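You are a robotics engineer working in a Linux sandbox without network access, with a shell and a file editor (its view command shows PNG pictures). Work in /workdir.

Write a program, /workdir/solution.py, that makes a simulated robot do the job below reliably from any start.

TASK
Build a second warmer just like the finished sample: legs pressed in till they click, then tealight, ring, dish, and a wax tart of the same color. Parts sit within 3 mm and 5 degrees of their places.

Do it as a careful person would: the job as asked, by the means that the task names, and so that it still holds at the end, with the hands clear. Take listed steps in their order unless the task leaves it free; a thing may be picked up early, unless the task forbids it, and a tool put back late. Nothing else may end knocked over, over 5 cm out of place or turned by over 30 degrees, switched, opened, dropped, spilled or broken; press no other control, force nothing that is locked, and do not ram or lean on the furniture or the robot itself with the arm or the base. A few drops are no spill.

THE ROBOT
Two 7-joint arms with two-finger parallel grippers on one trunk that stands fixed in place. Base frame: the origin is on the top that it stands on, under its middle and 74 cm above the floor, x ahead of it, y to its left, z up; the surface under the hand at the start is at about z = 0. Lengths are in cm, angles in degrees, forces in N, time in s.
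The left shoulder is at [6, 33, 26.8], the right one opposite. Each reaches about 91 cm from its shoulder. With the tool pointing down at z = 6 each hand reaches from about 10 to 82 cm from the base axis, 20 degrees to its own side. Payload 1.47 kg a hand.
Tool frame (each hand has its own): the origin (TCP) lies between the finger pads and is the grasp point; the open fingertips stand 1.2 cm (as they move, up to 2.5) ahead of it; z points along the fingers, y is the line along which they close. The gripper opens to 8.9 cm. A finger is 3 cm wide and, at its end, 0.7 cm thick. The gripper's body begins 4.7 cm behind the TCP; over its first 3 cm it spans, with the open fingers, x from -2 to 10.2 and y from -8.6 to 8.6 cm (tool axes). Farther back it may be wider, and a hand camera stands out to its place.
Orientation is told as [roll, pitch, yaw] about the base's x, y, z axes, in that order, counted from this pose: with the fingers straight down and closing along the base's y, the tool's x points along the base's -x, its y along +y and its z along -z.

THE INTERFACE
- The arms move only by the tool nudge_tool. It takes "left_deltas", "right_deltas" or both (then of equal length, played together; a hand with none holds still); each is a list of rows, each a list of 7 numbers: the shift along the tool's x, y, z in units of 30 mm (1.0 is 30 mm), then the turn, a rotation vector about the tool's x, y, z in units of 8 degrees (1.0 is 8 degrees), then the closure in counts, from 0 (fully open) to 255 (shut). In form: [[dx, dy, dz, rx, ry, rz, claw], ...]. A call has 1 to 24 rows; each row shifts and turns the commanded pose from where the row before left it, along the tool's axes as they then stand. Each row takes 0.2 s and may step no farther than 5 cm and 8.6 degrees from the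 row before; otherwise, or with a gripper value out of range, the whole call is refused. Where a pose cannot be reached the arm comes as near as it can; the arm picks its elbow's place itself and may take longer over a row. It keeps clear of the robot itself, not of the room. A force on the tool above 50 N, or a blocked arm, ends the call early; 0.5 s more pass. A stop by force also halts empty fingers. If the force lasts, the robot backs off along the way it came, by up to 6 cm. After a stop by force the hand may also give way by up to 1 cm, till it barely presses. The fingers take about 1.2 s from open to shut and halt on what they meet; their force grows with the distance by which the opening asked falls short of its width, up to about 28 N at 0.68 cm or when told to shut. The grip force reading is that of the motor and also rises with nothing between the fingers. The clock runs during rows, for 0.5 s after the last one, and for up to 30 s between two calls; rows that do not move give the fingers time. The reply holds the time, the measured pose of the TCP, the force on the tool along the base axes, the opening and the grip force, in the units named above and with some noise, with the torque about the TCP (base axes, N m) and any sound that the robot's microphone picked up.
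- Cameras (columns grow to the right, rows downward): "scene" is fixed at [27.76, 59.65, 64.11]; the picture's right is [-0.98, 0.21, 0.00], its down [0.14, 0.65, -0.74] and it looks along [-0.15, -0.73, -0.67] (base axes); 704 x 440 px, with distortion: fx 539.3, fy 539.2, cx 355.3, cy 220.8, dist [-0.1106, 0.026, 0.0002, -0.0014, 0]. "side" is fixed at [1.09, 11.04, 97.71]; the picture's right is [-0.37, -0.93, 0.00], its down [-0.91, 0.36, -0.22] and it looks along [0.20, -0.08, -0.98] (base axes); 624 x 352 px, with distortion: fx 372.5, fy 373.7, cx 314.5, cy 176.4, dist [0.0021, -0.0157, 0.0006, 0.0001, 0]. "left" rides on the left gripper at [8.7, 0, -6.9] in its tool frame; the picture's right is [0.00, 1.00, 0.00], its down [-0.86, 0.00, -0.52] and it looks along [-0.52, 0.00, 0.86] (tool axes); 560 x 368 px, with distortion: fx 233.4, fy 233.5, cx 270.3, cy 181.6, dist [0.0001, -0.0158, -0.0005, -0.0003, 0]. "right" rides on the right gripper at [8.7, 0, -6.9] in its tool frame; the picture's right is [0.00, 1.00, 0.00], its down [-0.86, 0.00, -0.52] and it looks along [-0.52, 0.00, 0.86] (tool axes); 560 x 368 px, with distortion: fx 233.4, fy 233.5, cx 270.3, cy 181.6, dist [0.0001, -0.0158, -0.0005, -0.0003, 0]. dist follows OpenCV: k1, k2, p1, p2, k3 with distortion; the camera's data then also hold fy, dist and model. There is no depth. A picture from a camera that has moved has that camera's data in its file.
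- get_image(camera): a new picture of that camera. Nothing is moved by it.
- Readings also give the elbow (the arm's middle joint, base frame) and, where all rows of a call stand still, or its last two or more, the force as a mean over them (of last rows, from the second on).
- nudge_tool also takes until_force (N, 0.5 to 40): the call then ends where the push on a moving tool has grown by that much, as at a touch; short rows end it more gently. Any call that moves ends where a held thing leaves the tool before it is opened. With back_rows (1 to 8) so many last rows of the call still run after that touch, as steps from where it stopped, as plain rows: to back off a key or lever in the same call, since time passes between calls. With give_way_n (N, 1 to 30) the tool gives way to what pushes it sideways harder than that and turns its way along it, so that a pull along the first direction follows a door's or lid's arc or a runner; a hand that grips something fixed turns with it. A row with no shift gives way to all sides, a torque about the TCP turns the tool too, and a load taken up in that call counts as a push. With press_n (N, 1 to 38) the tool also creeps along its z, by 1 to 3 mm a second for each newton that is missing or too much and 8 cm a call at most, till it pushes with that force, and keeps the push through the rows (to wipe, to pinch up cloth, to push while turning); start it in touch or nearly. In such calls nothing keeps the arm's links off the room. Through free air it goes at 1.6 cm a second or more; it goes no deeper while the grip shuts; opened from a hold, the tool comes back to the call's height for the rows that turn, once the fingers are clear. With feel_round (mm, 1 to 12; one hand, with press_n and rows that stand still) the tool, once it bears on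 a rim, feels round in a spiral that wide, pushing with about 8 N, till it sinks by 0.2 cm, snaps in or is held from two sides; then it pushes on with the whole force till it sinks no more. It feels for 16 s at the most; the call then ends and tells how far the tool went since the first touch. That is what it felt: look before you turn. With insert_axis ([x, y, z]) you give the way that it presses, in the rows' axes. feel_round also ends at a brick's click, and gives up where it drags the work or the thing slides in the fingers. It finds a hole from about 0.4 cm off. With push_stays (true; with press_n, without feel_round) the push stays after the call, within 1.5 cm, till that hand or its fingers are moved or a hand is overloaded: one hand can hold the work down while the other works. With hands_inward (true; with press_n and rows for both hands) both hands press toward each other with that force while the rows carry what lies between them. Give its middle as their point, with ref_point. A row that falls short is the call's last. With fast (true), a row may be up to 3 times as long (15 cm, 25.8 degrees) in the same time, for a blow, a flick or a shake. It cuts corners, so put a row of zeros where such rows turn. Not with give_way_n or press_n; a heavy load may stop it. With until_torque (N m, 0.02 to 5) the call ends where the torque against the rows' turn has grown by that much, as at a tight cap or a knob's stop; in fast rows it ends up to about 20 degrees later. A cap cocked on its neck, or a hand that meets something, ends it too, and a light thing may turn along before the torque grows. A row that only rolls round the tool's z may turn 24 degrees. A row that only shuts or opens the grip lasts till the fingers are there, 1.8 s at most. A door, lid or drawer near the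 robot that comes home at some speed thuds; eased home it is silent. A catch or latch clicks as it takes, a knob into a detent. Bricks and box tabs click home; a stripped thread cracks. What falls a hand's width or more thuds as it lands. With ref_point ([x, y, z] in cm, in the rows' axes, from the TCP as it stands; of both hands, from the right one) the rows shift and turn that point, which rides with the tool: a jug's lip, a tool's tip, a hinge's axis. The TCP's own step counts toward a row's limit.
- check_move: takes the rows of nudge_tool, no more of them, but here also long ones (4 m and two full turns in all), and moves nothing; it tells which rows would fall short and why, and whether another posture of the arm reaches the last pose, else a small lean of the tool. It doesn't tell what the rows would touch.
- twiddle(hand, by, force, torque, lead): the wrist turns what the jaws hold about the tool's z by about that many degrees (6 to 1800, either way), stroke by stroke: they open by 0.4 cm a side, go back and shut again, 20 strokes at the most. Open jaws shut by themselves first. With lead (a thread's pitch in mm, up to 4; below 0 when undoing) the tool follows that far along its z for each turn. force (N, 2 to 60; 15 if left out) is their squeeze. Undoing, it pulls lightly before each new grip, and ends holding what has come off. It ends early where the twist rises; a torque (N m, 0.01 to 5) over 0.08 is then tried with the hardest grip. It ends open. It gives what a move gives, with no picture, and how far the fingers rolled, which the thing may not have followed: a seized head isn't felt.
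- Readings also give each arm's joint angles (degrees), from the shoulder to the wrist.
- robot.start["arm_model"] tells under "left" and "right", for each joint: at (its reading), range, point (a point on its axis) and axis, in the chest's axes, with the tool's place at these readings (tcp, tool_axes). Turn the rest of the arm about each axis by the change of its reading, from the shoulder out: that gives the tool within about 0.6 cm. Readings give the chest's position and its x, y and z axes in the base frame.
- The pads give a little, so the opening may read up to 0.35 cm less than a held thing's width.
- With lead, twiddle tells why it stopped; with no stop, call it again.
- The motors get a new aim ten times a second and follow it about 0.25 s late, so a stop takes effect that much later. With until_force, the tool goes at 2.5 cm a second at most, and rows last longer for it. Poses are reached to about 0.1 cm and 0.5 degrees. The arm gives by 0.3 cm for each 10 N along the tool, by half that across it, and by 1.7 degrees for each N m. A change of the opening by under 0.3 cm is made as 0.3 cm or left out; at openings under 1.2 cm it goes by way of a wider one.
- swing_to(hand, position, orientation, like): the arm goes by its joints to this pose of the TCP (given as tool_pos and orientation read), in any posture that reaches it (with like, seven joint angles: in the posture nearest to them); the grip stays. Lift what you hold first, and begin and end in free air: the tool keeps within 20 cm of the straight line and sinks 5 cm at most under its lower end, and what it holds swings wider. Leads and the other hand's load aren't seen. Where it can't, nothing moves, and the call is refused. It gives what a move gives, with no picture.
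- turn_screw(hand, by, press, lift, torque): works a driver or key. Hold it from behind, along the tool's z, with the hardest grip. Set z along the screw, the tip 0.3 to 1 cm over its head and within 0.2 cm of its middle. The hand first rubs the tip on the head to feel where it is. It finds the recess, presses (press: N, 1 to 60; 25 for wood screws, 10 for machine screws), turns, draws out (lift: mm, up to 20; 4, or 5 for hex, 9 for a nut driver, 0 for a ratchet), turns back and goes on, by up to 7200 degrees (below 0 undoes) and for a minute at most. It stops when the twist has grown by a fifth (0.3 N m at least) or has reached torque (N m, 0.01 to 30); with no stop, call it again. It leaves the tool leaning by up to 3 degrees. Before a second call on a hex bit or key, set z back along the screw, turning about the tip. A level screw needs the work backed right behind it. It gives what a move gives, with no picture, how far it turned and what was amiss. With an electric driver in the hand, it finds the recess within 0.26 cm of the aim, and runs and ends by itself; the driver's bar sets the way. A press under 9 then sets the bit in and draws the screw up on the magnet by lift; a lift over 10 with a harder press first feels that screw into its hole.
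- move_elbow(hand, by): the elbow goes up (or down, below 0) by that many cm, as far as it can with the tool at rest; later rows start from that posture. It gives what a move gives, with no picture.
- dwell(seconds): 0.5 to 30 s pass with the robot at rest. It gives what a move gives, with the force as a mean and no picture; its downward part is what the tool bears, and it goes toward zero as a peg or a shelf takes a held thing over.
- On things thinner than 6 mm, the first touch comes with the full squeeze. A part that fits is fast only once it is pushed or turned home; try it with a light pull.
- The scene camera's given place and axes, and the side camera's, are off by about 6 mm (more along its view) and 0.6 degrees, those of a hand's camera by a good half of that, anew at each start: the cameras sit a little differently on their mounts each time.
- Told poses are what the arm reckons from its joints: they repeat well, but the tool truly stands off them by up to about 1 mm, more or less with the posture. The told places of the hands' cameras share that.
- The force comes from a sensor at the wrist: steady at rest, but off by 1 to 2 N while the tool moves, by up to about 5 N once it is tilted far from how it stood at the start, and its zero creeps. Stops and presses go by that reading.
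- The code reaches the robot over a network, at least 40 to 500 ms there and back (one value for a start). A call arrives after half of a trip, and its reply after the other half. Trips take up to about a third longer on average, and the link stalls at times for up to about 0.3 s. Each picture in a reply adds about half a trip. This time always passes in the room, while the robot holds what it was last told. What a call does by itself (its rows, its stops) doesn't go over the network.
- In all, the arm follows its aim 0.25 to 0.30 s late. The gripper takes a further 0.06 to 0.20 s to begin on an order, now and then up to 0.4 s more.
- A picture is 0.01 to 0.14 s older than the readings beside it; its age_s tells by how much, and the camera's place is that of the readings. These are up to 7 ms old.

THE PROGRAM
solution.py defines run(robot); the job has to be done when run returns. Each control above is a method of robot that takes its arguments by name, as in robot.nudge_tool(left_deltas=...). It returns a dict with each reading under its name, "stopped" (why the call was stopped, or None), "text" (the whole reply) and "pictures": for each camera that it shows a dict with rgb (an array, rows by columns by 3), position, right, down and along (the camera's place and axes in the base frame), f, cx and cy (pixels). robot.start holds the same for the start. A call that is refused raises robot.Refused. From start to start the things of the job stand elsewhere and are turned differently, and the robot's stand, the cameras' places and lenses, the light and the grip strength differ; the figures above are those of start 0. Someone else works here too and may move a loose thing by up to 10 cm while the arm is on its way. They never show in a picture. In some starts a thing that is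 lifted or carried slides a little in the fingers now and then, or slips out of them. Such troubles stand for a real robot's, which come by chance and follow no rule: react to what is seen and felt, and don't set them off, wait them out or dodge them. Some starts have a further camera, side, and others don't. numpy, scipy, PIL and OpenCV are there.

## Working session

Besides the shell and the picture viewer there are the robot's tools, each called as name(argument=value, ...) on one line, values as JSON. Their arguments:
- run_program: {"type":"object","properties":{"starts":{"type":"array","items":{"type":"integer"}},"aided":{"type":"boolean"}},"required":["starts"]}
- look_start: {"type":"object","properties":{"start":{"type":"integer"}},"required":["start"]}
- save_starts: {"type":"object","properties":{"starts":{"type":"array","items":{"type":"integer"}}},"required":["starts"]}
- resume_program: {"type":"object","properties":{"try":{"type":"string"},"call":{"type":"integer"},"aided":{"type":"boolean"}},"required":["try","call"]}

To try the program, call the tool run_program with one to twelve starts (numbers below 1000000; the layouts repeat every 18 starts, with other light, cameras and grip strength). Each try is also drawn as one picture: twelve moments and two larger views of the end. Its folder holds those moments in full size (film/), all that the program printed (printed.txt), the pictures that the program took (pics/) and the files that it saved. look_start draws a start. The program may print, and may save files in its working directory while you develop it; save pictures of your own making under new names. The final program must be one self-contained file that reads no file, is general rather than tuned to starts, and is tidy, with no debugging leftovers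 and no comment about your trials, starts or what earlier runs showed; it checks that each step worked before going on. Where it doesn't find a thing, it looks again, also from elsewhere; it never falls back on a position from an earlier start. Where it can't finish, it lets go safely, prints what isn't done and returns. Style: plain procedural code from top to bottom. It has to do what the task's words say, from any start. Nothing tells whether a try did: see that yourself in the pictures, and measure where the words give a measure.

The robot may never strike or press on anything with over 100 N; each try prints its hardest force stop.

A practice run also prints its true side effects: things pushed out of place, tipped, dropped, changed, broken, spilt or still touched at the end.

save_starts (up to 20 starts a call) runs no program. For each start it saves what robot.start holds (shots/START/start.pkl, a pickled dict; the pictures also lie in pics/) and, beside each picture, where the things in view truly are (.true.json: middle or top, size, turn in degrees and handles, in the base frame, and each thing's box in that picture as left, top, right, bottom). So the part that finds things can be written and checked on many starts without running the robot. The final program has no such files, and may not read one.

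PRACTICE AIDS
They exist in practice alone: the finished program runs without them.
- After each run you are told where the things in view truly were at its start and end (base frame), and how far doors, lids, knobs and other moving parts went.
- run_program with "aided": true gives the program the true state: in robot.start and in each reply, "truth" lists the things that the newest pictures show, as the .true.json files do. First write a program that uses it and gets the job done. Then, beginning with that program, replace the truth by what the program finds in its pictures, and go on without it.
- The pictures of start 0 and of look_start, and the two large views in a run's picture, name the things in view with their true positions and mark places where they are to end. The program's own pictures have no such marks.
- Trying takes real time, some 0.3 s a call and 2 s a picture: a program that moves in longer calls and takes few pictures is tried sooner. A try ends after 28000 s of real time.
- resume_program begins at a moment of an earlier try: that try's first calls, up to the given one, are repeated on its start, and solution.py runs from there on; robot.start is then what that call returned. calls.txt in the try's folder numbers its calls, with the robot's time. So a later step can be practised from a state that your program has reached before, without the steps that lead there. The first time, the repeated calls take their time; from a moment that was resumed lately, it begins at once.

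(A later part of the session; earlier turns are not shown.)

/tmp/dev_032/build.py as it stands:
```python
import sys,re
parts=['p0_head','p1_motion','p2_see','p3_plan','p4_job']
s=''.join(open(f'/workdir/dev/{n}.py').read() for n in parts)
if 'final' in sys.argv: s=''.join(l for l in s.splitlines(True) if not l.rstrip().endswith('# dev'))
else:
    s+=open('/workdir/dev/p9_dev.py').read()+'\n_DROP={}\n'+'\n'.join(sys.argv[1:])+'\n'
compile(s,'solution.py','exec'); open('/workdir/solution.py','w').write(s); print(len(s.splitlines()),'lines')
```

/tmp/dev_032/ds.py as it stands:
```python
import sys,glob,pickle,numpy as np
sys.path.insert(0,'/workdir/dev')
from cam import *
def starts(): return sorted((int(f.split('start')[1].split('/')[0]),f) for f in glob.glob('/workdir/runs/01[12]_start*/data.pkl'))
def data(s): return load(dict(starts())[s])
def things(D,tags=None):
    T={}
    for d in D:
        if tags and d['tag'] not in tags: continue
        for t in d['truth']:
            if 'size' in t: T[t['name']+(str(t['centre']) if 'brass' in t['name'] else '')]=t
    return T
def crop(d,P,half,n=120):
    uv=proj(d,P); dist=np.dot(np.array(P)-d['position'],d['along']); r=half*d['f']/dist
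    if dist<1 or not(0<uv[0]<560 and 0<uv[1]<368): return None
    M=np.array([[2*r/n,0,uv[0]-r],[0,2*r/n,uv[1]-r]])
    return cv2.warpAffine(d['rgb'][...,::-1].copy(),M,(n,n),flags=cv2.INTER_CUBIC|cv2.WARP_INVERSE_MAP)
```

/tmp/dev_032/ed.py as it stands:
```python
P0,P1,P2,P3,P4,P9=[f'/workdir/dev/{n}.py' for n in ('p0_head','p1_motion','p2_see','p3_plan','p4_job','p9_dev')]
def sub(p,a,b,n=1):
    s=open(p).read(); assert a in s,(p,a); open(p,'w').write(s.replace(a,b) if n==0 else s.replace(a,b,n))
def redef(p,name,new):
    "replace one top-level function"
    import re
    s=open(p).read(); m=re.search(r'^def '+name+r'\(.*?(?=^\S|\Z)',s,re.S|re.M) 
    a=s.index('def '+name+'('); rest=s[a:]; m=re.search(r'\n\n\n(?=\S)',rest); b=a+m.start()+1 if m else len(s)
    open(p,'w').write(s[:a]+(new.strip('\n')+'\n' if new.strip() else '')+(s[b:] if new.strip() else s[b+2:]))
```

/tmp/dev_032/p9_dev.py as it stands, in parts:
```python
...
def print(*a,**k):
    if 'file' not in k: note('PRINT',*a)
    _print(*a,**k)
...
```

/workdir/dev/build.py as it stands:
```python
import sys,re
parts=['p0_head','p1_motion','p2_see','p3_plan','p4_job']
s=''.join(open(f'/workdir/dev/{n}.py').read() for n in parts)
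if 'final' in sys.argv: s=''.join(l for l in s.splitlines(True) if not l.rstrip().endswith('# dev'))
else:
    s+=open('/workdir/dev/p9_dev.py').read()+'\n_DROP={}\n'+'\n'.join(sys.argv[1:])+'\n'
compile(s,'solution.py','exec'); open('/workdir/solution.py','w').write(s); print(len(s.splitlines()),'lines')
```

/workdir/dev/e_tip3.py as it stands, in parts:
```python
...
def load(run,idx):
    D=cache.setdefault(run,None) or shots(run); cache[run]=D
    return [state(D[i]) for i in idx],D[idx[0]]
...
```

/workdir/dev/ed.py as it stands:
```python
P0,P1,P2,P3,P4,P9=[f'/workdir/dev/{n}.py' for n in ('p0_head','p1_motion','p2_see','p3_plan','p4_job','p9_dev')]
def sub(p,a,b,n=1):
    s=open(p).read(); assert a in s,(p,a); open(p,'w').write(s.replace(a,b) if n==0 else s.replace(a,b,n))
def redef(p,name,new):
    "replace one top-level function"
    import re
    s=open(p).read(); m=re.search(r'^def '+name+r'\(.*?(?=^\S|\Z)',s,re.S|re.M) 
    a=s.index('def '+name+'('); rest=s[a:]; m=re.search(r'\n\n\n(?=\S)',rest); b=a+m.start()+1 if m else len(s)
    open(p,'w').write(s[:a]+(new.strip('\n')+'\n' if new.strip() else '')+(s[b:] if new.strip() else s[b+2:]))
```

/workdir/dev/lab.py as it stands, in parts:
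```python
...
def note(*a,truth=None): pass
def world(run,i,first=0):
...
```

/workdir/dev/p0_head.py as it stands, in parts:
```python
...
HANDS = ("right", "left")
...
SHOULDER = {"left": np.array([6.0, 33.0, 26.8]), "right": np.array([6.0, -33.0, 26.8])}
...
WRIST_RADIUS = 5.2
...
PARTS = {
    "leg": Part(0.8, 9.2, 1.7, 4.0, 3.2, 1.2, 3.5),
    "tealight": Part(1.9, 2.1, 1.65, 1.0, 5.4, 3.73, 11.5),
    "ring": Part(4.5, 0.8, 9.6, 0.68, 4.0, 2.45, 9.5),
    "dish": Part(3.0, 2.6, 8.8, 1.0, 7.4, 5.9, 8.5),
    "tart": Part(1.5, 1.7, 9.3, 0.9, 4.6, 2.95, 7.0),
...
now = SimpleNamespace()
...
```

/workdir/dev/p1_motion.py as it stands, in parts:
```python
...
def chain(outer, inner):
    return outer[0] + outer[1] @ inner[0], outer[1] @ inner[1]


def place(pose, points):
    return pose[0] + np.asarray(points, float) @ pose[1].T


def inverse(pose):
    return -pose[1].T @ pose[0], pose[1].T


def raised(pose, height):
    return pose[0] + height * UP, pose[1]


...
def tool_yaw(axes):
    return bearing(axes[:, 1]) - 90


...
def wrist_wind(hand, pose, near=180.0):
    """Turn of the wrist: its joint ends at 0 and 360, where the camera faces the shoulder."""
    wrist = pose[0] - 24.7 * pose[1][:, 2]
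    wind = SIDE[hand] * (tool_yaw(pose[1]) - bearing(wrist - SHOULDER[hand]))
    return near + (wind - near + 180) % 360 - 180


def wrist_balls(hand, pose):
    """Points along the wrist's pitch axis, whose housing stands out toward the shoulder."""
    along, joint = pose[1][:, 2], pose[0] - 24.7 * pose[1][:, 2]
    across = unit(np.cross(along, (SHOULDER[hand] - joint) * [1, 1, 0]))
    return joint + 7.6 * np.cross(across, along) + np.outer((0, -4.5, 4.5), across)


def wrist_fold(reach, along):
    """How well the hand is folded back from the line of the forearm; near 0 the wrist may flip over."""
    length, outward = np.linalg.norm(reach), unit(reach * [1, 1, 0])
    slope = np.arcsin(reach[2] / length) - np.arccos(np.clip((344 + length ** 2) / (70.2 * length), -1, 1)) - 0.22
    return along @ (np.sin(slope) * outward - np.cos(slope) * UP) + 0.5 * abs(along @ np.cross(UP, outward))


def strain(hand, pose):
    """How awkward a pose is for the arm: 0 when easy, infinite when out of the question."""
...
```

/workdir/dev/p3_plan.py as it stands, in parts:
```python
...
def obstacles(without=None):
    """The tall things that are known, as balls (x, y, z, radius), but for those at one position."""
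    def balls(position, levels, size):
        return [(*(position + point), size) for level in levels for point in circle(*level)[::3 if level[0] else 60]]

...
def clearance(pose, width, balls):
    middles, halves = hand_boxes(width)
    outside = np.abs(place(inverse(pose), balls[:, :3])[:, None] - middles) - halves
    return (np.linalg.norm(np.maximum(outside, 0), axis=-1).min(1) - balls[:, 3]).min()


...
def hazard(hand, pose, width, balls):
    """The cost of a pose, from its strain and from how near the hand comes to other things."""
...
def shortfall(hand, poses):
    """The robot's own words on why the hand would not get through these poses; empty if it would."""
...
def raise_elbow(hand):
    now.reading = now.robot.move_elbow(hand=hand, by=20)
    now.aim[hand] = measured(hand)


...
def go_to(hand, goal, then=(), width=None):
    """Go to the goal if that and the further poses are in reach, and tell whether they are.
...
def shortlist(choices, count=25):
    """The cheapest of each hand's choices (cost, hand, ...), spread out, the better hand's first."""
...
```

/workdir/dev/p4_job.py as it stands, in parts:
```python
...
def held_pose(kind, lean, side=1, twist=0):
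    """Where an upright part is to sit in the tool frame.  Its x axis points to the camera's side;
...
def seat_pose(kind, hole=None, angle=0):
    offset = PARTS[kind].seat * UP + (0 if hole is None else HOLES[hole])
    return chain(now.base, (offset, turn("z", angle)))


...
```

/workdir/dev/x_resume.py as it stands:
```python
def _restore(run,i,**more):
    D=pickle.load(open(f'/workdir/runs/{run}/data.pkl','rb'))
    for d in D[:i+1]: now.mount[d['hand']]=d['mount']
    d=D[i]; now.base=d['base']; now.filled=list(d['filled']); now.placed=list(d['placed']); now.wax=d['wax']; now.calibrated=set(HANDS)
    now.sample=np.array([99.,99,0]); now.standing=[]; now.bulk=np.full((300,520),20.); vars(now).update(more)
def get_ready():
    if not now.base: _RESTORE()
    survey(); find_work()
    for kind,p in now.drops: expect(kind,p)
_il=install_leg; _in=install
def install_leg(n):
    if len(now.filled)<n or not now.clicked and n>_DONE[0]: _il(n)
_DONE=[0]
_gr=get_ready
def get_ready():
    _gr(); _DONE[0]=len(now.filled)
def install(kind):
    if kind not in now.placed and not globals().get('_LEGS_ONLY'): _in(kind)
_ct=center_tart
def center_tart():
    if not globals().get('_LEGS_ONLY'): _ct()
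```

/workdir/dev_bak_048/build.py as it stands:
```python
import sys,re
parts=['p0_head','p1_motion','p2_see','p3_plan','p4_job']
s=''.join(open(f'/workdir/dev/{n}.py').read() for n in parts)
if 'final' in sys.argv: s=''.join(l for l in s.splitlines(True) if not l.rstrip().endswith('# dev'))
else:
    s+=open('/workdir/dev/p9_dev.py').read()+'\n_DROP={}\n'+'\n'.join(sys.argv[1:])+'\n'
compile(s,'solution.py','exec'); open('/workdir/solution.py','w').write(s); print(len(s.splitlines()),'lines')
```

```bash
cd /workdir && grep "grip\|set down\|feel\|seated" runs/052_start172/log.txt | cut -c1-140; grep -E "check \w+ [0-9]+ \[ ?2[23]\.[0-9] +-2[89]\.[0-9] +[45]\.[0-9]\]" runs/052_start172/moves.txt | cut -c1-190; awk '$1>258 && $1<276' runs/051_start172/moves.txt | cut -c1-200 | tail -6
```

```text
837 #9 grip tealight left cost 0.64 yaw -225.00 lean 0.00 crowd 0.06 at [0.40 -0.00 3.57] True 
864 #11 set down tealight left 0.26 [26.00 0.00 0.00] 
878 #12 grip tealight left cost 4.56 yaw -240.00 lean 0.00 crowd 0.00 at [0.40 -0.00 3.57] True 
907 #14 set down tealight left 0.14 [30.00 16.00 0.00] 
934 #15 grip tealight right cost 6.23 yaw -75.00 lean 0.00 crowd 0.04 at [0.40 -0.00 3.57] True 
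974 #17 set down tealight left 0.22 [34.00 -36.00 0.00] 
988 #18 grip tealight right cost 7.81 yaw -240.00 lean 0.00 crowd 0.07 at [0.40 -0.00 3.57] True 
1018 #20 feel tealight 0 0 left 0.66 True off [0.04 0.03] 
1025 #20 feel tealight 0.13 0 left -0.09 True off [-0.02 -0.00] 
1034 #21 seated tealight 0.54 [0.07 -0.05 0.01] 1.83 [22.93 -28.48 1.67] 
1063 #22 grip ring left cost 3.86 yaw 28.17 lean 0.17 crowd 0.68 at [1.62 -2.81 2.65] True 
1091 #24 feel ring 0 0 left 0.02 True off [0.04 -0.02] 
1113 #25 seated ring 0.63 [0.01 -0.03 0.03] 0.14 [22.90 -28.42 9.53] 
1127 #26 grip dish left cost 2.53 yaw -255.00 lean 0.00 crowd 0.08 at [0.40 -0.00 3.77] True 
1154 #28 feel dish 0 0 left -0.02 True off [0.04 -0.03] 
1164 #29 seated dish 0.82 [0.10 0.01 0.04] 0.42 [23.03 -28.44 8.63] 
1190 #30 grip tart left cost 8.96 yaw -225.00 lean 15.00 crowd 0.63 at [0.05 -0.00 3.22] True 
1217 #32 set down tart left 0.30 [46.00 20.00 0.00] 
1231 #33 grip tart left cost 0.53 yaw -210.00 lean 0.00 crowd 0.00 at [0.00 0.00 3.31] True 
1258 #35 feel tart 0 0 left 0.04 True off [-0.01 -0.05] 
1270 #36 seated tart 0.56 [0.03 -0.01 0.00] 1.11 [22.94 -28.46 9.10] 
847.9 check left 6 [ 22.7 -28.7   4.5] 54.4 [9, 10, 17, 17, 17, 4] left hand would fall short: row 4, 5, 6 (row 4: the arm would meet the other arm; short by 6.5 cm and 14.0 degrees; no clea
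847.9 check left 6 [ 23.3 -28.4   4.5] -185.6 [9, 12, 17, 17, 17, 4] left hand would fall short: row 4, 5, 6 (row 4: the arm would meet the other arm; short by 1.1 cm and 1.0 degrees; anothe
847.9 check left 9 [ 23.3 -28.4   4.5] -185.6 [11, 21, 30, 30, 25, 21, 17, 17, 4] left hand would fall short: row 7, 8, 9 (row 7: the arm would meet the other arm; short by 1.0 cm and 1.0 de
847.9 check left 6 [ 22.7 -28.7   5.1] 54.4 [9, 10, 17, 17, 17, 5] left hand would fall short: row 4, 5, 6 (row 4: the arm would meet the other arm; short by 6.5 cm and 14.0 degrees; no clea
847.9 check left 6 [ 23.3 -28.4   5.1] -185.6 [9, 12, 17, 17, 17, 5] left hand would fall short: row 4, 5, 6 (row 4: the arm would meet the other arm; short by 1.1 cm and 1.0 degrees; anothe
847.9 check left 9 [ 23.3 -28.4   5.1] -185.6 [11, 21, 30, 30, 25, 21, 17, 17, 5] left hand would fall short: row 7, 8, 9 (row 7: the arm would meet the other arm; short by 1.0 cm and 1.0 de
889.4 check left 5 [ 22.7 -28.7   4.5] 54.7 [9, 17, 17, 17, 4] left hand would fall short: row 3, 4, 5 (row 3: the arm would meet the other arm; short by 6.8 cm and 15.0 degrees; no clear po
889.4 check left 5 [ 23.3 -28.4   4.5] -185.3 [9, 17, 17, 17, 4] left hand would fall short: row 3, 4, 5 (row 3: the arm would meet the other arm; short by 1.5 cm and 3.0 degrees; another po
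889.4 check left 10 [ 23.3 -28.4   4.5] -185.3 [21, 21, 30, 30, 30, 25, 21, 17, 17, 4] left hand would fall short: row 8, 9, 10 (row 8: the arm would meet the other arm; short by 1.5 cm and 
889.4 check left 5 [ 22.7 -28.7   5.1] 54.7 [9, 17, 17, 17, 5] left hand would fall short: row 3, 4, 5 (row 3: the arm would meet the other arm; short by 6.8 cm and 15.0 degrees; no clear po
889.4 check left 5 [ 23.3 -28.4   5.1] -185.3 [9, 17, 17, 17, 5] left hand would fall short: row 3, 4, 5 (row 3: the arm would meet the other arm; short by 1.5 cm and 3.0 degrees; another po
889.4 check left 10 [ 23.3 -28.4   5.1] -185.3 [21, 21, 30, 30, 30, 25, 21, 17, 17, 5] left hand would fall short: row 8, 9, 10 (row 8: the arm would meet the other arm; short by 1.5 cm and 
945.9 check right 7 [ 23.4 -28.5   4.5] -185.7 [9, 11, 12, 17, 17, 17, 4] right hand would fall short: row 7 (row 7: the arm would meet the robot's body; short by 6.0 cm and 0.0 degrees; ano
945.9 check right 9 [ 23.4 -28.5   4.5] -185.7 [21, 21, 31, 31, 31, 31, 23, 17, 4] right hand would fall short: row 9 (row 9: the arm would meet the robot's body; short by 6.2 cm and 0.0 deg
945.9 check right 7 [ 22.7 -28.7   4.5] 54.3 [9, 11, 14, 17, 17, 17, 4] right hand would fall short: row 7 (row 7: the arm would meet the robot's body; short by 6.9 cm and 0.0 degrees; anoth
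945.9 check right 11 [ 22.7 -28.7   4.5] 54.3 [21, 21, 31, 31, 31, 31, 31, 31, 17, 17, 4] right hand would fall short: row 11 (row 11: the arm would meet the robot's body; short by 7.0 cm an
945.9 check right 7 [ 23.4 -28.5   5.1] -185.7 [9, 11, 12, 17, 17, 17, 5] right hand would fall short: row 7 (row 7: the arm would meet the robot's body; short by 5.7 cm and 0.0 degrees; ano
945.9 check right 9 [ 23.4 -28.5   5.1] -185.7 [21, 21, 31, 31, 31, 31, 23, 17, 5] right hand would fall short: row 9 (row 9: the arm would meet the robot's body; short by 5.7 cm and 0.0 deg
945.9 check right 7 [ 22.7 -28.7   5.1] 54.3 [9, 11, 14, 17, 17, 17, 5] right hand would fall short: row 7 (row 7: the arm would meet the robot's body; short by 5.7 cm and 0.0 degrees; anoth
945.9 check right 11 [ 22.7 -28.7   5.1] 54.3 [21, 21, 31, 31, 31, 31, 31, 31, 17, 17, 5] right hand would fall short: row 11 (row 11: the arm would meet the robot's body; short by 5.9 cm an
999.8 check right 4 [ 23.4 -28.4   4.5] -185.7 [17, 17, 17, 4] right hand would fall short: row 4 (row 4: the arm would meet the robot's body; short by 0.6 cm and 0.0 degrees; another postur
999.8 check right 8 [ 23.4 -28.4   4.5] -185.7 [27, 31, 31, 31, 31, 23, 17, 4] right hand would fall short: row 8 (row 8: the arm would meet the robot's body; short by 0.6 cm and 0.0 degrees
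999.8 check right 4 [ 22.7 -28.8   4.5] 54.3 [17, 17, 17, 4] right hand would fall short: row 4 (row 4: joint 4, 7 at its end (1 is at the shoulder); short by 3.1 cm and 0.0 degrees; another
999.8 check right 9 [ 22.7 -28.8   4.5] 54.3 [27, 31, 31, 31, 31, 31, 17, 17, 4] right hand would fall short: row 9 (row 9: joint 4, 7 at its end (1 is at the shoulder); short by 3.1 cm and 
999.8 check right 4 [ 23.4 -28.4   5.1] -185.7 [17, 17, 17, 5] every row is in reach
269.0 right 24 {} [32.58, -28.18, 29.27] [-0.5, 56.6, -86.1] F [-0.5, 0.6, 0.0] w 2.41 q56 -18 78 el 29  
272.4 right 8 {} [23.74, -45.42, 15.85] [0.1, 56.4, -122.5] F [-0.6, 0.6, -0.1] w 2.41 q56 -45 98 el 13  
273.4 right 3 {'until_force': 7} [23.66, -45.61, 15.64] [0.2, 56.5, -122.5] F [-1.3, 0.7, -0.4] w 2.41 q56 -45 98 el 13  
274.5 right 3 {'until_force': 7} [23.68, -45.75, 15.55] [-0.8, 56.4, -123.8] F [-0.8, 0.9, 0.0] w 2.41 q56 -45 98 el 14  
```

```bash
cd /workdir && cat > /tmp/a4.py <<'E'
exec(open('/workdir/dev/lab.py').read())
p=world('051_start172',56); now.standing=[]; now.filled=[0,1,2]; now.placed=[]
held=held_pose('tealight',0); balls=obstacles(now.base[0])
for hand in HANDS:
  for a in (0,120,240):
    tool=chain(seat_pose('tealight',None,a),inverse(held)); w=wrist_balls(hand,tool); reach=w[0]-SHOULDER[hand]
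    d=np.linalg.norm(w[:,None]-balls[:,:3],axis=-1)-balls[:,3]
    print(hand,round(tool_yaw(tool[1])),'strain',round(strain(hand,tool),2),'hover',round(strain(hand,raised(tool,11.5)),2),'len',np.linalg.norm(reach).round(1),'wind',round(wrist_wind(hand,tool)),'fold',round(wrist_fold(reach,tool[1][:,2]),2),'clear',round(clearance(tool,5.2,balls),2),'wrist',round(d.min()-WRIST_RADIUS,2),balls[d.min(0).argmin()],'haz',round(hazard(hand,tool,5.2,balls),2))
E
python3 /tmp/a4.py; grep -E "check \w+ [0-9]+ \[ ?2[23]\.[0-9] +-2[89]\.[0-9] +[45]\.[0-9]\]" runs/052_start172/moves.txt | tail -1 | cut -c1-100; awk '$1>934 && $1<947 || $1>996 && $1<1010' runs/052_start172/moves.txt | grep -v check | cut -c1-130
```

```text
right -186 strain 2.32 hover 0.53 len 10.7 wind 200 fold 0.67 clear 6.79 wrist 1.39 [  6.  -33.   26.    4.4] haz 6.98
right -66 strain 2.99 hover 0.6 len 10.3 wind 82 fold 0.69 clear 6.31 wrist 0.99 [  6.  -33.   26.    4.4] haz 8.5
right 54 strain 4.64 hover 0.63 len 10.1 wind 320 fold 0.7 clear 5.12 wrist 0.76 [  6.  -33.   26.    4.4] haz 10.29
left -186 strain 0.0 hover 0.29 len 56.4 wind 249 fold 0.8 clear 6.79 wrist 6.1 [  6.  -33.   26.    4.4] haz 0.0
left -66 strain inf hover inf len 55.8 wind 9 fold 0.79 clear 6.31 wrist 6.06 [  6.  -33.   26.    4.4] haz inf
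left 54 strain 0.0 hover 0.31 len 56.5 wind 129 fold 0.8 clear 5.12 wrist 5.57 [  6.  -33.   26.    4.4] haz 0.14
999.8 check right 4 [ 23.4 -28.4   5.1] -185.7 [17, 17, 17, 5] every row is in reach
934.5 right 1 {'until_force': 7} [29.97, 16.31, 11.06] [-0.2, 0.3, -74.7] F [-0.1, 0.2, 0.2] w 5.4 q56 49 65 el 46  
935.6 right 1 {} [29.97, 16.31, 11.06] [-0.2, 0.4, -74.7] F [-0.3, 0.3, 0.2] w 5.4 q56 49 65 el 46  
939.0 right 3 {'until_force': 6} [29.93, 16.33, 6.02] [-0.2, 0.4, -74.7] F [-0.2, 0.0, 0.5] w 5.4 q56 53 60 el 44  
940.7 right 4 {'until_force': 5} [29.98, 16.32, 4.21] [0.2, 0.1, -74.7] F [-0.1, 0.2, 0.5] w 5.4 q56 55 58 el 43  
943.0 right 7 {'until_force': 4} [29.93, 16.32, 3.59] [0.2, 0.1, -74.7] F [-0.1, -0.2, 0.4] w 5.4 q56 55 58 el 43  
944.4 right 1 {} [29.93, 16.32, 3.6] [0.2, 0.1, -75.1] F [0.0, 0.0, 0.6] w 3.74 q56 55 58 el 43  
945.9 right 3 {} [29.94, 16.27, 6.56] [0.2, 0.1, -75.1] F [-0.5, 0.2, 0.2] w 3.74 q56 53 60 el 44  
996.3 right 7 {'until_force': 4} [34.26, -36.38, 3.6] [-0.2, 0.0, 119.9] F [0.3, 0.6, 0.4] w 5.37 q56 50 34 el 54  
998.5 right 1 {} [34.27, -36.39, 3.61] [-0.2, 0.0, 119.9] F [0.4, 0.6, 0.8] w 3.77 q56 50 34 el 54  
999.8 right 2 {} [34.21, -36.34, 6.62] [-0.2, 0.0, 119.9] F [0.0, 0.4, 0.3] w 3.77 q56 48 44 el 52  
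1005.4 right 10 {} [23.39, -28.41, 16.76] [-0.2, -0.1, 174.5] F [0.1, 0.5, 0.0] w 3.77 q56 32 85 el 38  
1006.5 right 1 {'until_force': 7} [23.4, -28.42, 16.76] [-0.2, -0.1, 174.4] F [0.2, 0.4, -0.1] w 3.77 q56 32 85 el 38  
1008.2 right 1 {} [23.38, -28.5, 16.85] [-0.2, -0.1, 174.4] F [-0.1, 0.2, 0.5] w 3.77 q56 32 85 el 38  
1009.3 right 1 {} [23.35, -28.53, 15.66] [-0.2, -0.1, 173.9] F [-0.2, 0.3, 0.3] w 3.77 q56 33 83 el 38  
```

```bash
cd /workdir && python3 - <<'E'
import sys; sys.path.insert(0,'dev')
from ed import *
redef(P4,'carry_to','''
def carry_to(choices):
    """Carry the load to just over the best of these places that is in reach.  Where none is,
    it may be with less margin, or once the elbow has been raised over the place."""
    hover = PARTS[now.load.kind].hover
    for margin, (_, hand, hole, angle, tool) in product((0.8, 0.2), shortlist(choices)):
        if go_to(hand, raised(tool, hover), [raised(tool, -margin)]):
            return hole, angle, tool
    for _, hand, hole, angle, tool in shortlist(choices, 4):
        if go_to(hand, raised(tool, hover)):
            raise_elbow(hand)
            note("elbow", now.reading[hand + "_elbow"], shortfall(hand, [raised(tool, -0.2)]))  # dev
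            if not shortfall(hand, [raised(tool, -0.2)]):
                return hole, angle, tool
    return None
''')
E
python3 dev/build.py "$(cat dev/x_resume.py)" "_RESTORE=lambda: _restore('051_start172',56)" "_cg=choose_grip
def choose_grip(k,p,pics):
    now.misses+=['left']*3
    return _cg(k,p,pics)
def center_tart(): pass
def install(kind):
    if kind=='tealight': _in(kind)"
```

```text
1995 lines
```

resume_program(try="051_start172", call=446)

```text
start 172: the program ran to its end; ended at 919 s after 113 calls; force stops 0; side effects: none; picture: runs/053_start172/film.png
truly, at the start (base frame, cm): warmer base middle [22.7, -28.5, 1.2], turned 145.0 degrees; tall tealight middle [25.1, 7.9, 1.1], turned 4.0 degrees; warmer ring middle [14.9, -14.9, 0.4], turned 88.0 degrees; warmer dish middle [9.9, 9.1, 1.3], turned -162.0 degrees; pink wax tart middle [18.9, 18.7, 0.9], turned -1.0 degrees; brass leg middle [37.6, 31.1, 5.9], turned -101.0 degrees; brass leg middle [36.6, 26.2, 5.9], turned -101.0 degrees; brass leg middle [35.6, 21.3, 5.9], turned -101.0 degrees; sample warmer middle [45.0, 3.0, 7.7], turned -90.0 degrees; leaflet middle [55.6, -35.0, 13.3], turned 90.0 degrees; leg block middle [36.6, 26.2, 1.0], turned -101.0 degrees; green wax tart middle [34.0, -22.0, 0.9], turned -90.0 degrees; ring rest middle [26.5, -12.0, 0.5], turned -90.0 degrees; carousel turntable middle [73.0, -7.0, 10.3], turned 90.0 degrees
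truly, at the end (base frame, cm): warmer base middle [22.8, -28.4, 1.2], turned 144.0 degrees; tall tealight middle [22.7, -28.4, 2.7], turned -130.0 degrees; warmer ring middle [14.9, -14.9, 0.4], turned 88.0 degrees; warmer dish middle [9.9, 9.1, 1.3], turned -162.0 degrees; pink wax tart middle [18.9, 18.7, 0.9], turned -1.0 degrees; brass leg middle [20.6, -31.4, 6.3], turned -96.0 degrees; brass leg middle [21.3, -25.2, 6.3], turned -88.0 degrees; brass leg middle [26.3, -28.8, 6.3], turned -81.0 degrees
The warmer is built.
```

```bash
cd /workdir; grep -n "elbow\|grip\|set down\|feel" runs/053_start172/log.txt | head -40; wc -l dev/*.py; ls runs | tail -5
```

```text
4:855 #9 grip tealight right cost 6.31 yaw -45.00 lean 0.00 crowd 0.01 at [0.40 -0.00 3.57] True 
6:881 #10 elbow [-19.3, -32.99, 42.5]  
9:893 #11 feel tealight 0 0 left 0.65 True off [0.12 -0.10] 
10:900 #11 feel tealight 0.13 0 left 0.25 True off [-0.02 -0.02] 
    50 dev/base0.py
     7 dev/build.py
    24 dev/cam.py
   272 dev/collect_solution.py
    17 dev/ds.py
    15 dev/e_cal.py
    26 dev/e_fit.py
    31 dev/e_rad.py
    12 dev/e_spot.py
    16 dev/e_tart.py
    16 dev/e_tart2.py
    16 dev/e_tip.py
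    15 dev/e_tip2.py
    30 dev/e_tip3.py
    13 dev/e_tip4.py
    22 dev/e_work.py
     9 dev/ed.py
    12 dev/end.py
    14 dev/final_err.py
    41 dev/lab.py
     9 dev/mont.py
   111 dev/p0_head.py
   169 dev/p1_motion.py
   362 dev/p2_see.py
   315 dev/p3_plan.py
   941 dev/p4_job.py
    66 dev/p9_dev.py
    58 dev/t_collect.py
    72 dev/t_probe.py
    33 dev/t_reach.py
    15 dev/t_survey.py
     9 dev/v_bulk.py
    17 dev/x_drop.py
    12 dev/x_flip.py
    21 dev/x_resume.py
    28 dev/x_shove.py
    85 dev/x_tip.py
    28 dev/x_tip2.py
  3009 total
051_start177
051_start178
051_start179
052_start172
053_start172
```

```bash
cd /workdir; cat dev/build.py; cat dev/flags.sh; cat dev/p0_head.py dev/p1_motion.py
```

```text
import sys,re
parts=['p0_head','p1_motion','p2_see','p3_plan','p4_job']
s=''.join(open(f'/workdir/dev/{n}.py').read() for n in parts)
if 'final' in sys.argv: s=''.join(l for l in s.splitlines(True) if not l.rstrip().endswith('# dev'))
else:
    s+=open('/workdir/dev/p9_dev.py').read()+'\n_DROP={}\n'+'\n'.join(sys.argv[1:])+'\n'
compile(s,'solution.py','exec'); open('/workdir/solution.py','w').write(s); print(len(s.splitlines()),'lines')
#!/bin/bash
# flags.sh RUNPREFIX : oddities per run
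for d in /workdir/runs/$1*; do
python3 - $d <<'PY'
import sys,re
d=sys.argv[1]; q6=[];el=[];q5=[]; bl=0; sh=0
for l in open(d+'/moves.txt'):
    m=re.search(r'q56 (\S+) (\S+) el (\S+)',l)
    if m: q5.append(abs(int(m[1]))); q6.append(int(m[2])); el.append(int(m[3]))
    bl+='blocked' in l or 'above 50' in l
    sh+='fall short' in l
L=open(d+'/log.txt').read()
feel=len(re.findall(r'feel \w+ 0\.\d',L)); F=[float(x) for x in re.findall(r'press \d+ .*? F \[\S+ \S+ (\S+)\]',L)]
print(d.split('/')[-1],'q6min',min(q6),'q5max',max(q5),'elmin',min(el),'blocked',bl,'short',sh,'extra feels',feel,'surveys',L.count(' survey '),'setdowns',L.count('set down'),'press',F,'center',re.findall(r'center.* (\S+) $',L,re.M))
PY
done
"""Build a wax warmer like the sample: three legs, tealight, ring, dish and a matching wax tart.

Lengths are in cm and angles in degrees.  A pose is a pair (position, axes), with the axes as
the columns of a matrix.  Everything is found with the two hand cameras.
"""
from collections import namedtuple
from contextlib import suppress
from itertools import product
from types import SimpleNamespace

import cv2
import numpy as np
from scipy import ndimage
from scipy.spatial.transform import Rotation

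# The robot
HANDS = ("right", "left")
SIDE = {"left": 1, "right": -1}
SHOULDER = {"left": np.array([6.0, 33.0, 26.8]), "right": np.array([6.0, -33.0, 26.8])}
TOOL_DOWN = np.diag([-1.0, 1.0, -1.0])
CAMERA_AT = np.array([8.7, 0.0, -6.9])
CAMERA_ALONG = np.array([-0.517, 0.0, 0.856])
FULL_OPENING = 8.87
WRIST_RADIUS = 5.2
ROBOT_FEET = ((0, 0), (6, 33), (6, -33))
ROBOT_BALLS = np.array([(0, 0, 1, 4.9), (4.6, 1.4, 9, 1.9), (4.6, -1.4, 9, 1.9), (1.5, 0, 8, 3.2)]
                       + [(-1.5, 0, height, 2.5) for height in range(10, 60, 3)]
                       + [(6, y, height, 4.4) for y in (33, -33) for height in range(2, 28, 3)])
PARKING = ((12.0, 80.0, 255), (20.0, 62.0, 230))
SURVEY_VIEWS = ((34, 8, 0), (36, 40, 150), (34, 24, 210), (30, 50, 270))
MOUNT_SPREAD = np.array([0.4, 0.4, 0.7, 0.007, 0.007, 0.007])
UP = np.array([0.0, 0.0, 1.0])
WORK_AREA = ((-2, 78), (-82, 70))
CELL = 0.3

# The parts.  A part's pose is that of the middle of its foot; seat is the foot's height in the
# finished warmer.  The fingers take it depth below its top, open to gape and then reading width.
# From hover above the seat, the camera sees both the held part and the warmer.
Part = namedtuple("Part", "radius height seat depth gape width hover")
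PARTS = {
    "leg": Part(0.8, 9.2, 1.7, 4.0, 3.2, 1.2, 3.5),
    "tealight": Part(1.9, 2.1, 1.65, 1.0, 5.4, 3.73, 11.5),
    "ring": Part(4.5, 0.8, 9.6, 0.68, 4.0, 2.45, 9.5),
    "dish": Part(3.0, 2.6, 8.8, 1.0, 7.4, 5.9, 8.5),
    "tart": Part(1.5, 1.7, 9.3, 0.9, 4.6, 2.95, 7.0),
}
LEG_SHOULDER = 7.9
END_GRIPS = ((0.3, -35), (0.3, -25), (0.0, -12), (-0.3, 0), (0.0, 12), (0.6, 25),
             (8.4, -35), (8.4, -25), (9.0, -12), (8.6, 0), (9.5, 0), (8.8, 12), (8.6, 25))
FINGER_STOP = {"dish": 10.4, "tart": 11.05}
PLAY_IN_FINGERS = {"leg": (0.07, 0.07, 0.4, 1, 1, 0), "ring": (0.3, 0.3, 0.3, 3, 3, 4),
                   **dict.fromkeys(("tealight", "dish", "tart"), (0.05, 0.05, 0.4, 0, 0, 0))}
BULK_HEIGHT = 27.0

# How things look from afar.  Each zone is a ring round the thing's axis: its height, inner and
# outer radius, a kind of surface, and the shares of that surface that count as wrong and as right.
LOOKS = {
    "sample": [(15, 0, 1.1, "colored", 0.2, 0.8), (15, 3.3, 4.2, "grey", 0.2, 0.7), (15.3, 1.9, 3.0, "grey", 0.3, 0.8)],
    "base": [(2.4, 0, 5.2, "dark", 0.4, 0.9), (2.4, 6.2, 7.5, "dark", 0.8, 0.25)],
    "ring": [(1.2, 2.8, 4.2, "dark", 0.3, 0.85), (1.2, 0, 1.9, "dark", 0.8, 0.25), (1.2, 5.0, 6.0, "dark", 0.8, 0.25)],
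    "dish": [(2.4, 0, 1.9, "white", 0.1, 0.6), (2.4, 2.1, 2.9, "white", 0.2, 0.8), (2.4, 3.6, 4.6, "white", 0.5, 0.1),
             (2.4, 0, 2.5, "brass", 0.1, 0.02)],
    "tealight": [(1.9, 0, 1.5, "white", 0.3, 0.9), (1.9, 2.1, 3.0, "white", 0.5, 0.1)],
    "tart": [(1.5, 0, 1.2, "wax", 0.2, 0.9), (1.5, 2.2, 3.0, "wax", 0.5, 0.1)],
    "leg": [(3.5, 0, 0.5, "brass", 0.05, 0.5), (6, 0, 0.5, "brass", 0.05, 0.5), (8.5, 0, 0.5, "brass", 0.05, 0.5),
            (6, 1.3, 2.2, "brass", 0.6, 0.35), (2, 1.2, 2.3, "white", 0.1, 0.4)],
    "dropped tealight": [(2.6, 0, 1.0, "grey", 0.3, 0.8), (2.6, 2.7, 3.7, "grey", 0.5, 0.15)],
    "fallen leg": [(0.7, 0, 0.45, "brass", 0.2, 0.7), (0.7, 3, 4, "brass", 0.02, 0.1),
                   (0.7, 1.3, 3.8, "wood", 0.2, 0.6)],
}

# How things look from near.  An edge is the outline of a profile of (radius, height) turned round
# an upright axis.  Inside it the channel is higher (sign 1) or lower (-1) than outside, or either (0).
# It may count only on its near or far side, or only when seen from above or below.
Edge = namedtuple("Edge", "profile channel sign side at weight solid face", defaults=(0, 0, (0, 0, 0), 1.0, False, 0))
NEAR, FAR, ABOVE, BELOW = 1, -1, 1, -1
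HOLES = [(3.6, 0.0, 0.0), (-1.8, 3.118, 0.0), (-1.8, -3.118, 0.0)]
LEG_PROFILE = ((0.78, 0.7), (0.78, 0.9), (0.58, 1.3), (0.58, 7.9), (0.28, 7.9), (0.28, 8.7), (0.08, 9.2))
EDGES = {
    "base": [Edge(((5.48, 2.4),), "blue", 1, FAR), Edge(((5.48, 2.4),), "light", 0, NEAR),
             Edge(((1.98, 2.4),), "light", -1, FAR, weight=0.5)]
            + [Edge(((0.41, 2.4),), "light", -1, at=hole, weight=3.0) for hole in HOLES],
    "leg": [Edge(LEG_PROFILE, "blue", -1, solid=True), Edge(LEG_PROFILE[:2], "blue", -1, NEAR, weight=2.0)],
    "tealight": [Edge(((1.69, 1.95),), "light", 1)],
    "ring": [Edge(((2.5, 0.8),), "light", 1, NEAR), Edge(((2.5, 0.0),), "light", 1, FAR)]
            + [Edge(((0.35, 0.8),), "light", -1, at=hole, weight=2.0) for hole in HOLES]
            + [Edge(((4.5, 0.0), (4.5, 0.8)), "light", -1)],
    "dish": [Edge(((2.69, 2.6),), "light", -1), Edge(((3.0, 2.6),), "light", 1)],
    "tart": [Edge(((1.215, 0.0), (1.425, 1.7)), "tint", 1)],
}

# The same for parts that have been dropped, and the tilts at which they can come to rest.
DROPPED_EDGES = {
    "tealight": [Edge(((1.9, 0.0), (1.9, 2.1)), "light", weight=0.5),
                 Edge(((1.85, 0.0),), "blue", weight=0.5, face=BELOW),
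                 Edge(((1.75, 0.0),), "light", weight=0.5, face=BELOW),
                 Edge(((1.69, 1.95),), "light", face=ABOVE),
                 Edge(((0.08, 2.0), (0.08, 2.6)), "light", -1, weight=6.0, face=ABOVE)],
    "dish": [Edge(((3.0, 1.6), (3.0, 2.6)), "light", 1),
             Edge(((2.69, 2.6),), "light", -1, face=ABOVE),
             Edge(((1.5, 0.0),), "light", face=BELOW)],
    "tart": [Edge(((1.15, 0.0), (1.42, 0.6), (1.45, 1.7)), "tint", 1)],
}
LANDINGS = {"tealight": (0, 90, 180), "dish": (0, 180), "tart": (0, 69, 90, 180)}

now = SimpleNamespace()


class Setback(Exception):
    """A step did not work out; the text tells what was amiss."""


# ---------------------------------------------------------------- poses

def turn(axis, degrees):
    return Rotation.from_euler(axis, degrees, degrees=True).as_matrix()


def spin(vector):
    return Rotation.from_rotvec(vector).as_matrix()


def spin_between(first, second):
    """Rotation vector, in the first axes, that leads to the second."""
    return Rotation.from_matrix(first.T @ second).as_rotvec()


def unit(vector):
    return vector / (np.linalg.norm(vector) + 1e-9)


def bearing(vector):
    return float(np.degrees(np.arctan2(vector[1], vector[0])))


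def heading(degrees):
    return np.array([np.cos(np.radians(degrees)), np.sin(np.radians(degrees)), 0.0])


def gap(first, second):
    """Distance between two points, seen from above."""
    return float(np.hypot(first[0] - second[0], first[1] - second[1]))


def chain(outer, inner):
    return outer[0] + outer[1] @ inner[0], outer[1] @ inner[1]


def place(pose, points):
    return pose[0] + np.asarray(points, float) @ pose[1].T


def inverse(pose):
    return -pose[1].T @ pose[0], pose[1].T


def raised(pose, height):
    return pose[0] + height * UP, pose[1]


def backed(pose, distance):
    return pose[0] - distance * pose[1][:, 2], pose[1]


def lying(position, direction):
    """The pose of a part that lies with its axis in this direction and its x axis upward."""
    across = unit(np.cross(direction, UP))
    return position, np.array([np.cross(across, direction), across, direction]).T


def tool_axes(yaw, lean=0.0):
    """Fingers down and camera behind; a lean above 0 tips the fingers toward the camera's side."""
    return turn("z", yaw) @ turn("y", lean) @ TOOL_DOWN


def tool_yaw(axes):
    return bearing(axes[:, 1]) - 90


def tip_length(opening):
    """How far the fingertips stand ahead of the TCP."""
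    return float(np.interp(opening, [0, 2, 3.8, 5, 6, 7.5, 8.9], [2.5, 2.55, 2.47, 2.33, 2.15, 1.77, 1.25]))


def wrist_wind(hand, pose, near=180.0):
    """Turn of the wrist: its joint ends at 0 and 360, where the camera faces the shoulder."""
    wrist = pose[0] - 24.7 * pose[1][:, 2]
    wind = SIDE[hand] * (tool_yaw(pose[1]) - bearing(wrist - SHOULDER[hand]))
    return near + (wind - near + 180) % 360 - 180


def wrist_balls(hand, pose):
    """Points along the wrist's pitch axis, whose housing stands out toward the shoulder."""
    along, joint = pose[1][:, 2], pose[0] - 24.7 * pose[1][:, 2]
    across = unit(np.cross(along, (SHOULDER[hand] - joint) * [1, 1, 0]))
    return joint + 7.6 * np.cross(across, along) + np.outer((0, -4.5, 4.5), across)


def wrist_fold(reach, along):
    """How well the hand is folded back from the line of the forearm; near 0 the wrist may flip over."""
    length, outward = np.linalg.norm(reach), unit(reach * [1, 1, 0])
    slope = np.arcsin(reach[2] / length) - np.arccos(np.clip((344 + length ** 2) / (70.2 * length), -1, 1)) - 0.22
    return along @ (np.sin(slope) * outward - np.cos(slope) * UP) + 0.5 * abs(along @ np.cross(UP, outward))


def strain(hand, pose):
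    """How awkward a pose is for the arm: 0 when easy, infinite when out of the question."""
    reach, wind = wrist_balls(hand, pose)[0] - SHOULDER[hand], abs(wrist_wind(hand, pose) - 180)
    length = np.linalg.norm(reach)
    if not 9.6 < length < 63.5 or wind > 168:
        return np.inf
    fold = wrist_fold(reach, pose[1][:, 2])
    if fold < 0.1:
        return np.inf
    stretch = np.interp(length, [9.6, 10.4, 20, 57, 65], [8, 2.4, 0, 0, 2])
    return stretch + max(0, wind - 140) / 15 + 5 * max(0, 0.3 - fold)


# ---------------------------------------------------------------- moving

def measured(hand):
    angles = now.reading[hand + "_orientation"]
    return np.array(now.reading[hand + "_tool_pos"], float), turn("xyz", angles) @ TOOL_DOWN


def opening(hand):
    return now.reading[hand + "_gripper_width"]


def rows_through(hand, poses, step, swing):
    """Rows that lead from the hand's aim through the poses, each within step and swing."""
    rows, (position, axes) = [], now.aim[hand]
    for next_position, next_axes in poses:
        shift, twist = next_position - position, spin_between(axes, next_axes)
        count = int(max(np.linalg.norm(shift) / step, np.degrees(np.linalg.norm(twist)) / swing)) + 1
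        for _ in range(count):
            row = np.r_[axes.T @ shift / count / 3, np.degrees(twist) / count / 8]
            rows.append([float(value) for value in row] + [now.claw[hand]])
            axes = axes @ spin(twist / count)
        position, axes = next_position, next_axes
    return rows


def play(hand, rows, **options):
    now.parked.discard(hand)
    now.reading = now.robot.nudge_tool(**{hand + "_deltas": rows}, **options)
    now.clicked = now.clicked or any(sound in str(now.reading.get("heard")) for sound in ("snap", "click"))
    return now.reading


def move(hand, poses, step=4.5, **options):
    """Go through the poses in straight lines, and tell whether the last one was reached."""
    rows = rows_through(hand, poses, step, 8.0)
    for first in range(0, len(rows), 24):
        if play(hand, rows[first:first + 24], **options)["stopped"]:
            break
    goal, (position, axes) = poses[-1], measured(hand)
    twist = spin_between(goal[1], axes)
    arrived = (not now.reading["stopped"] and np.linalg.norm(position - goal[0]) < 0.5
               and np.linalg.norm(twist) < np.radians(3))
    # The joints settle a little off their aim each time, so the aim follows the readings only slowly.
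    trust = 0.35 if arrived and np.linalg.norm(position - goal[0]) < 0.2 else 1.0
    now.aim[hand] = goal[0] + trust * (position - goal[0]), goal[1] @ spin(trust * twist)
    return arrived


def nudge(hand, shift, twist):
    """One short step from wherever the hand is told to be: a shift by the base axes, a turn by its own."""
    row = np.r_[measured(hand)[1].T @ shift / 3, np.degrees(twist) / 8]
    play(hand, [[float(value) for value in row] + [now.claw[hand]]])
    now.aim[hand] = measured(hand)


def closure(width):
    return int(np.interp(width, [0, 0.8, 1.89, 5.41, 7.21, FULL_OPENING], [255, 230, 200, 100, 50, 0]))


def set_opening(hand, width):
    now.claw[hand] = closure(width)
    play(hand, [[0, 0, 0, 0, 0, 0, now.claw[hand]]])
```

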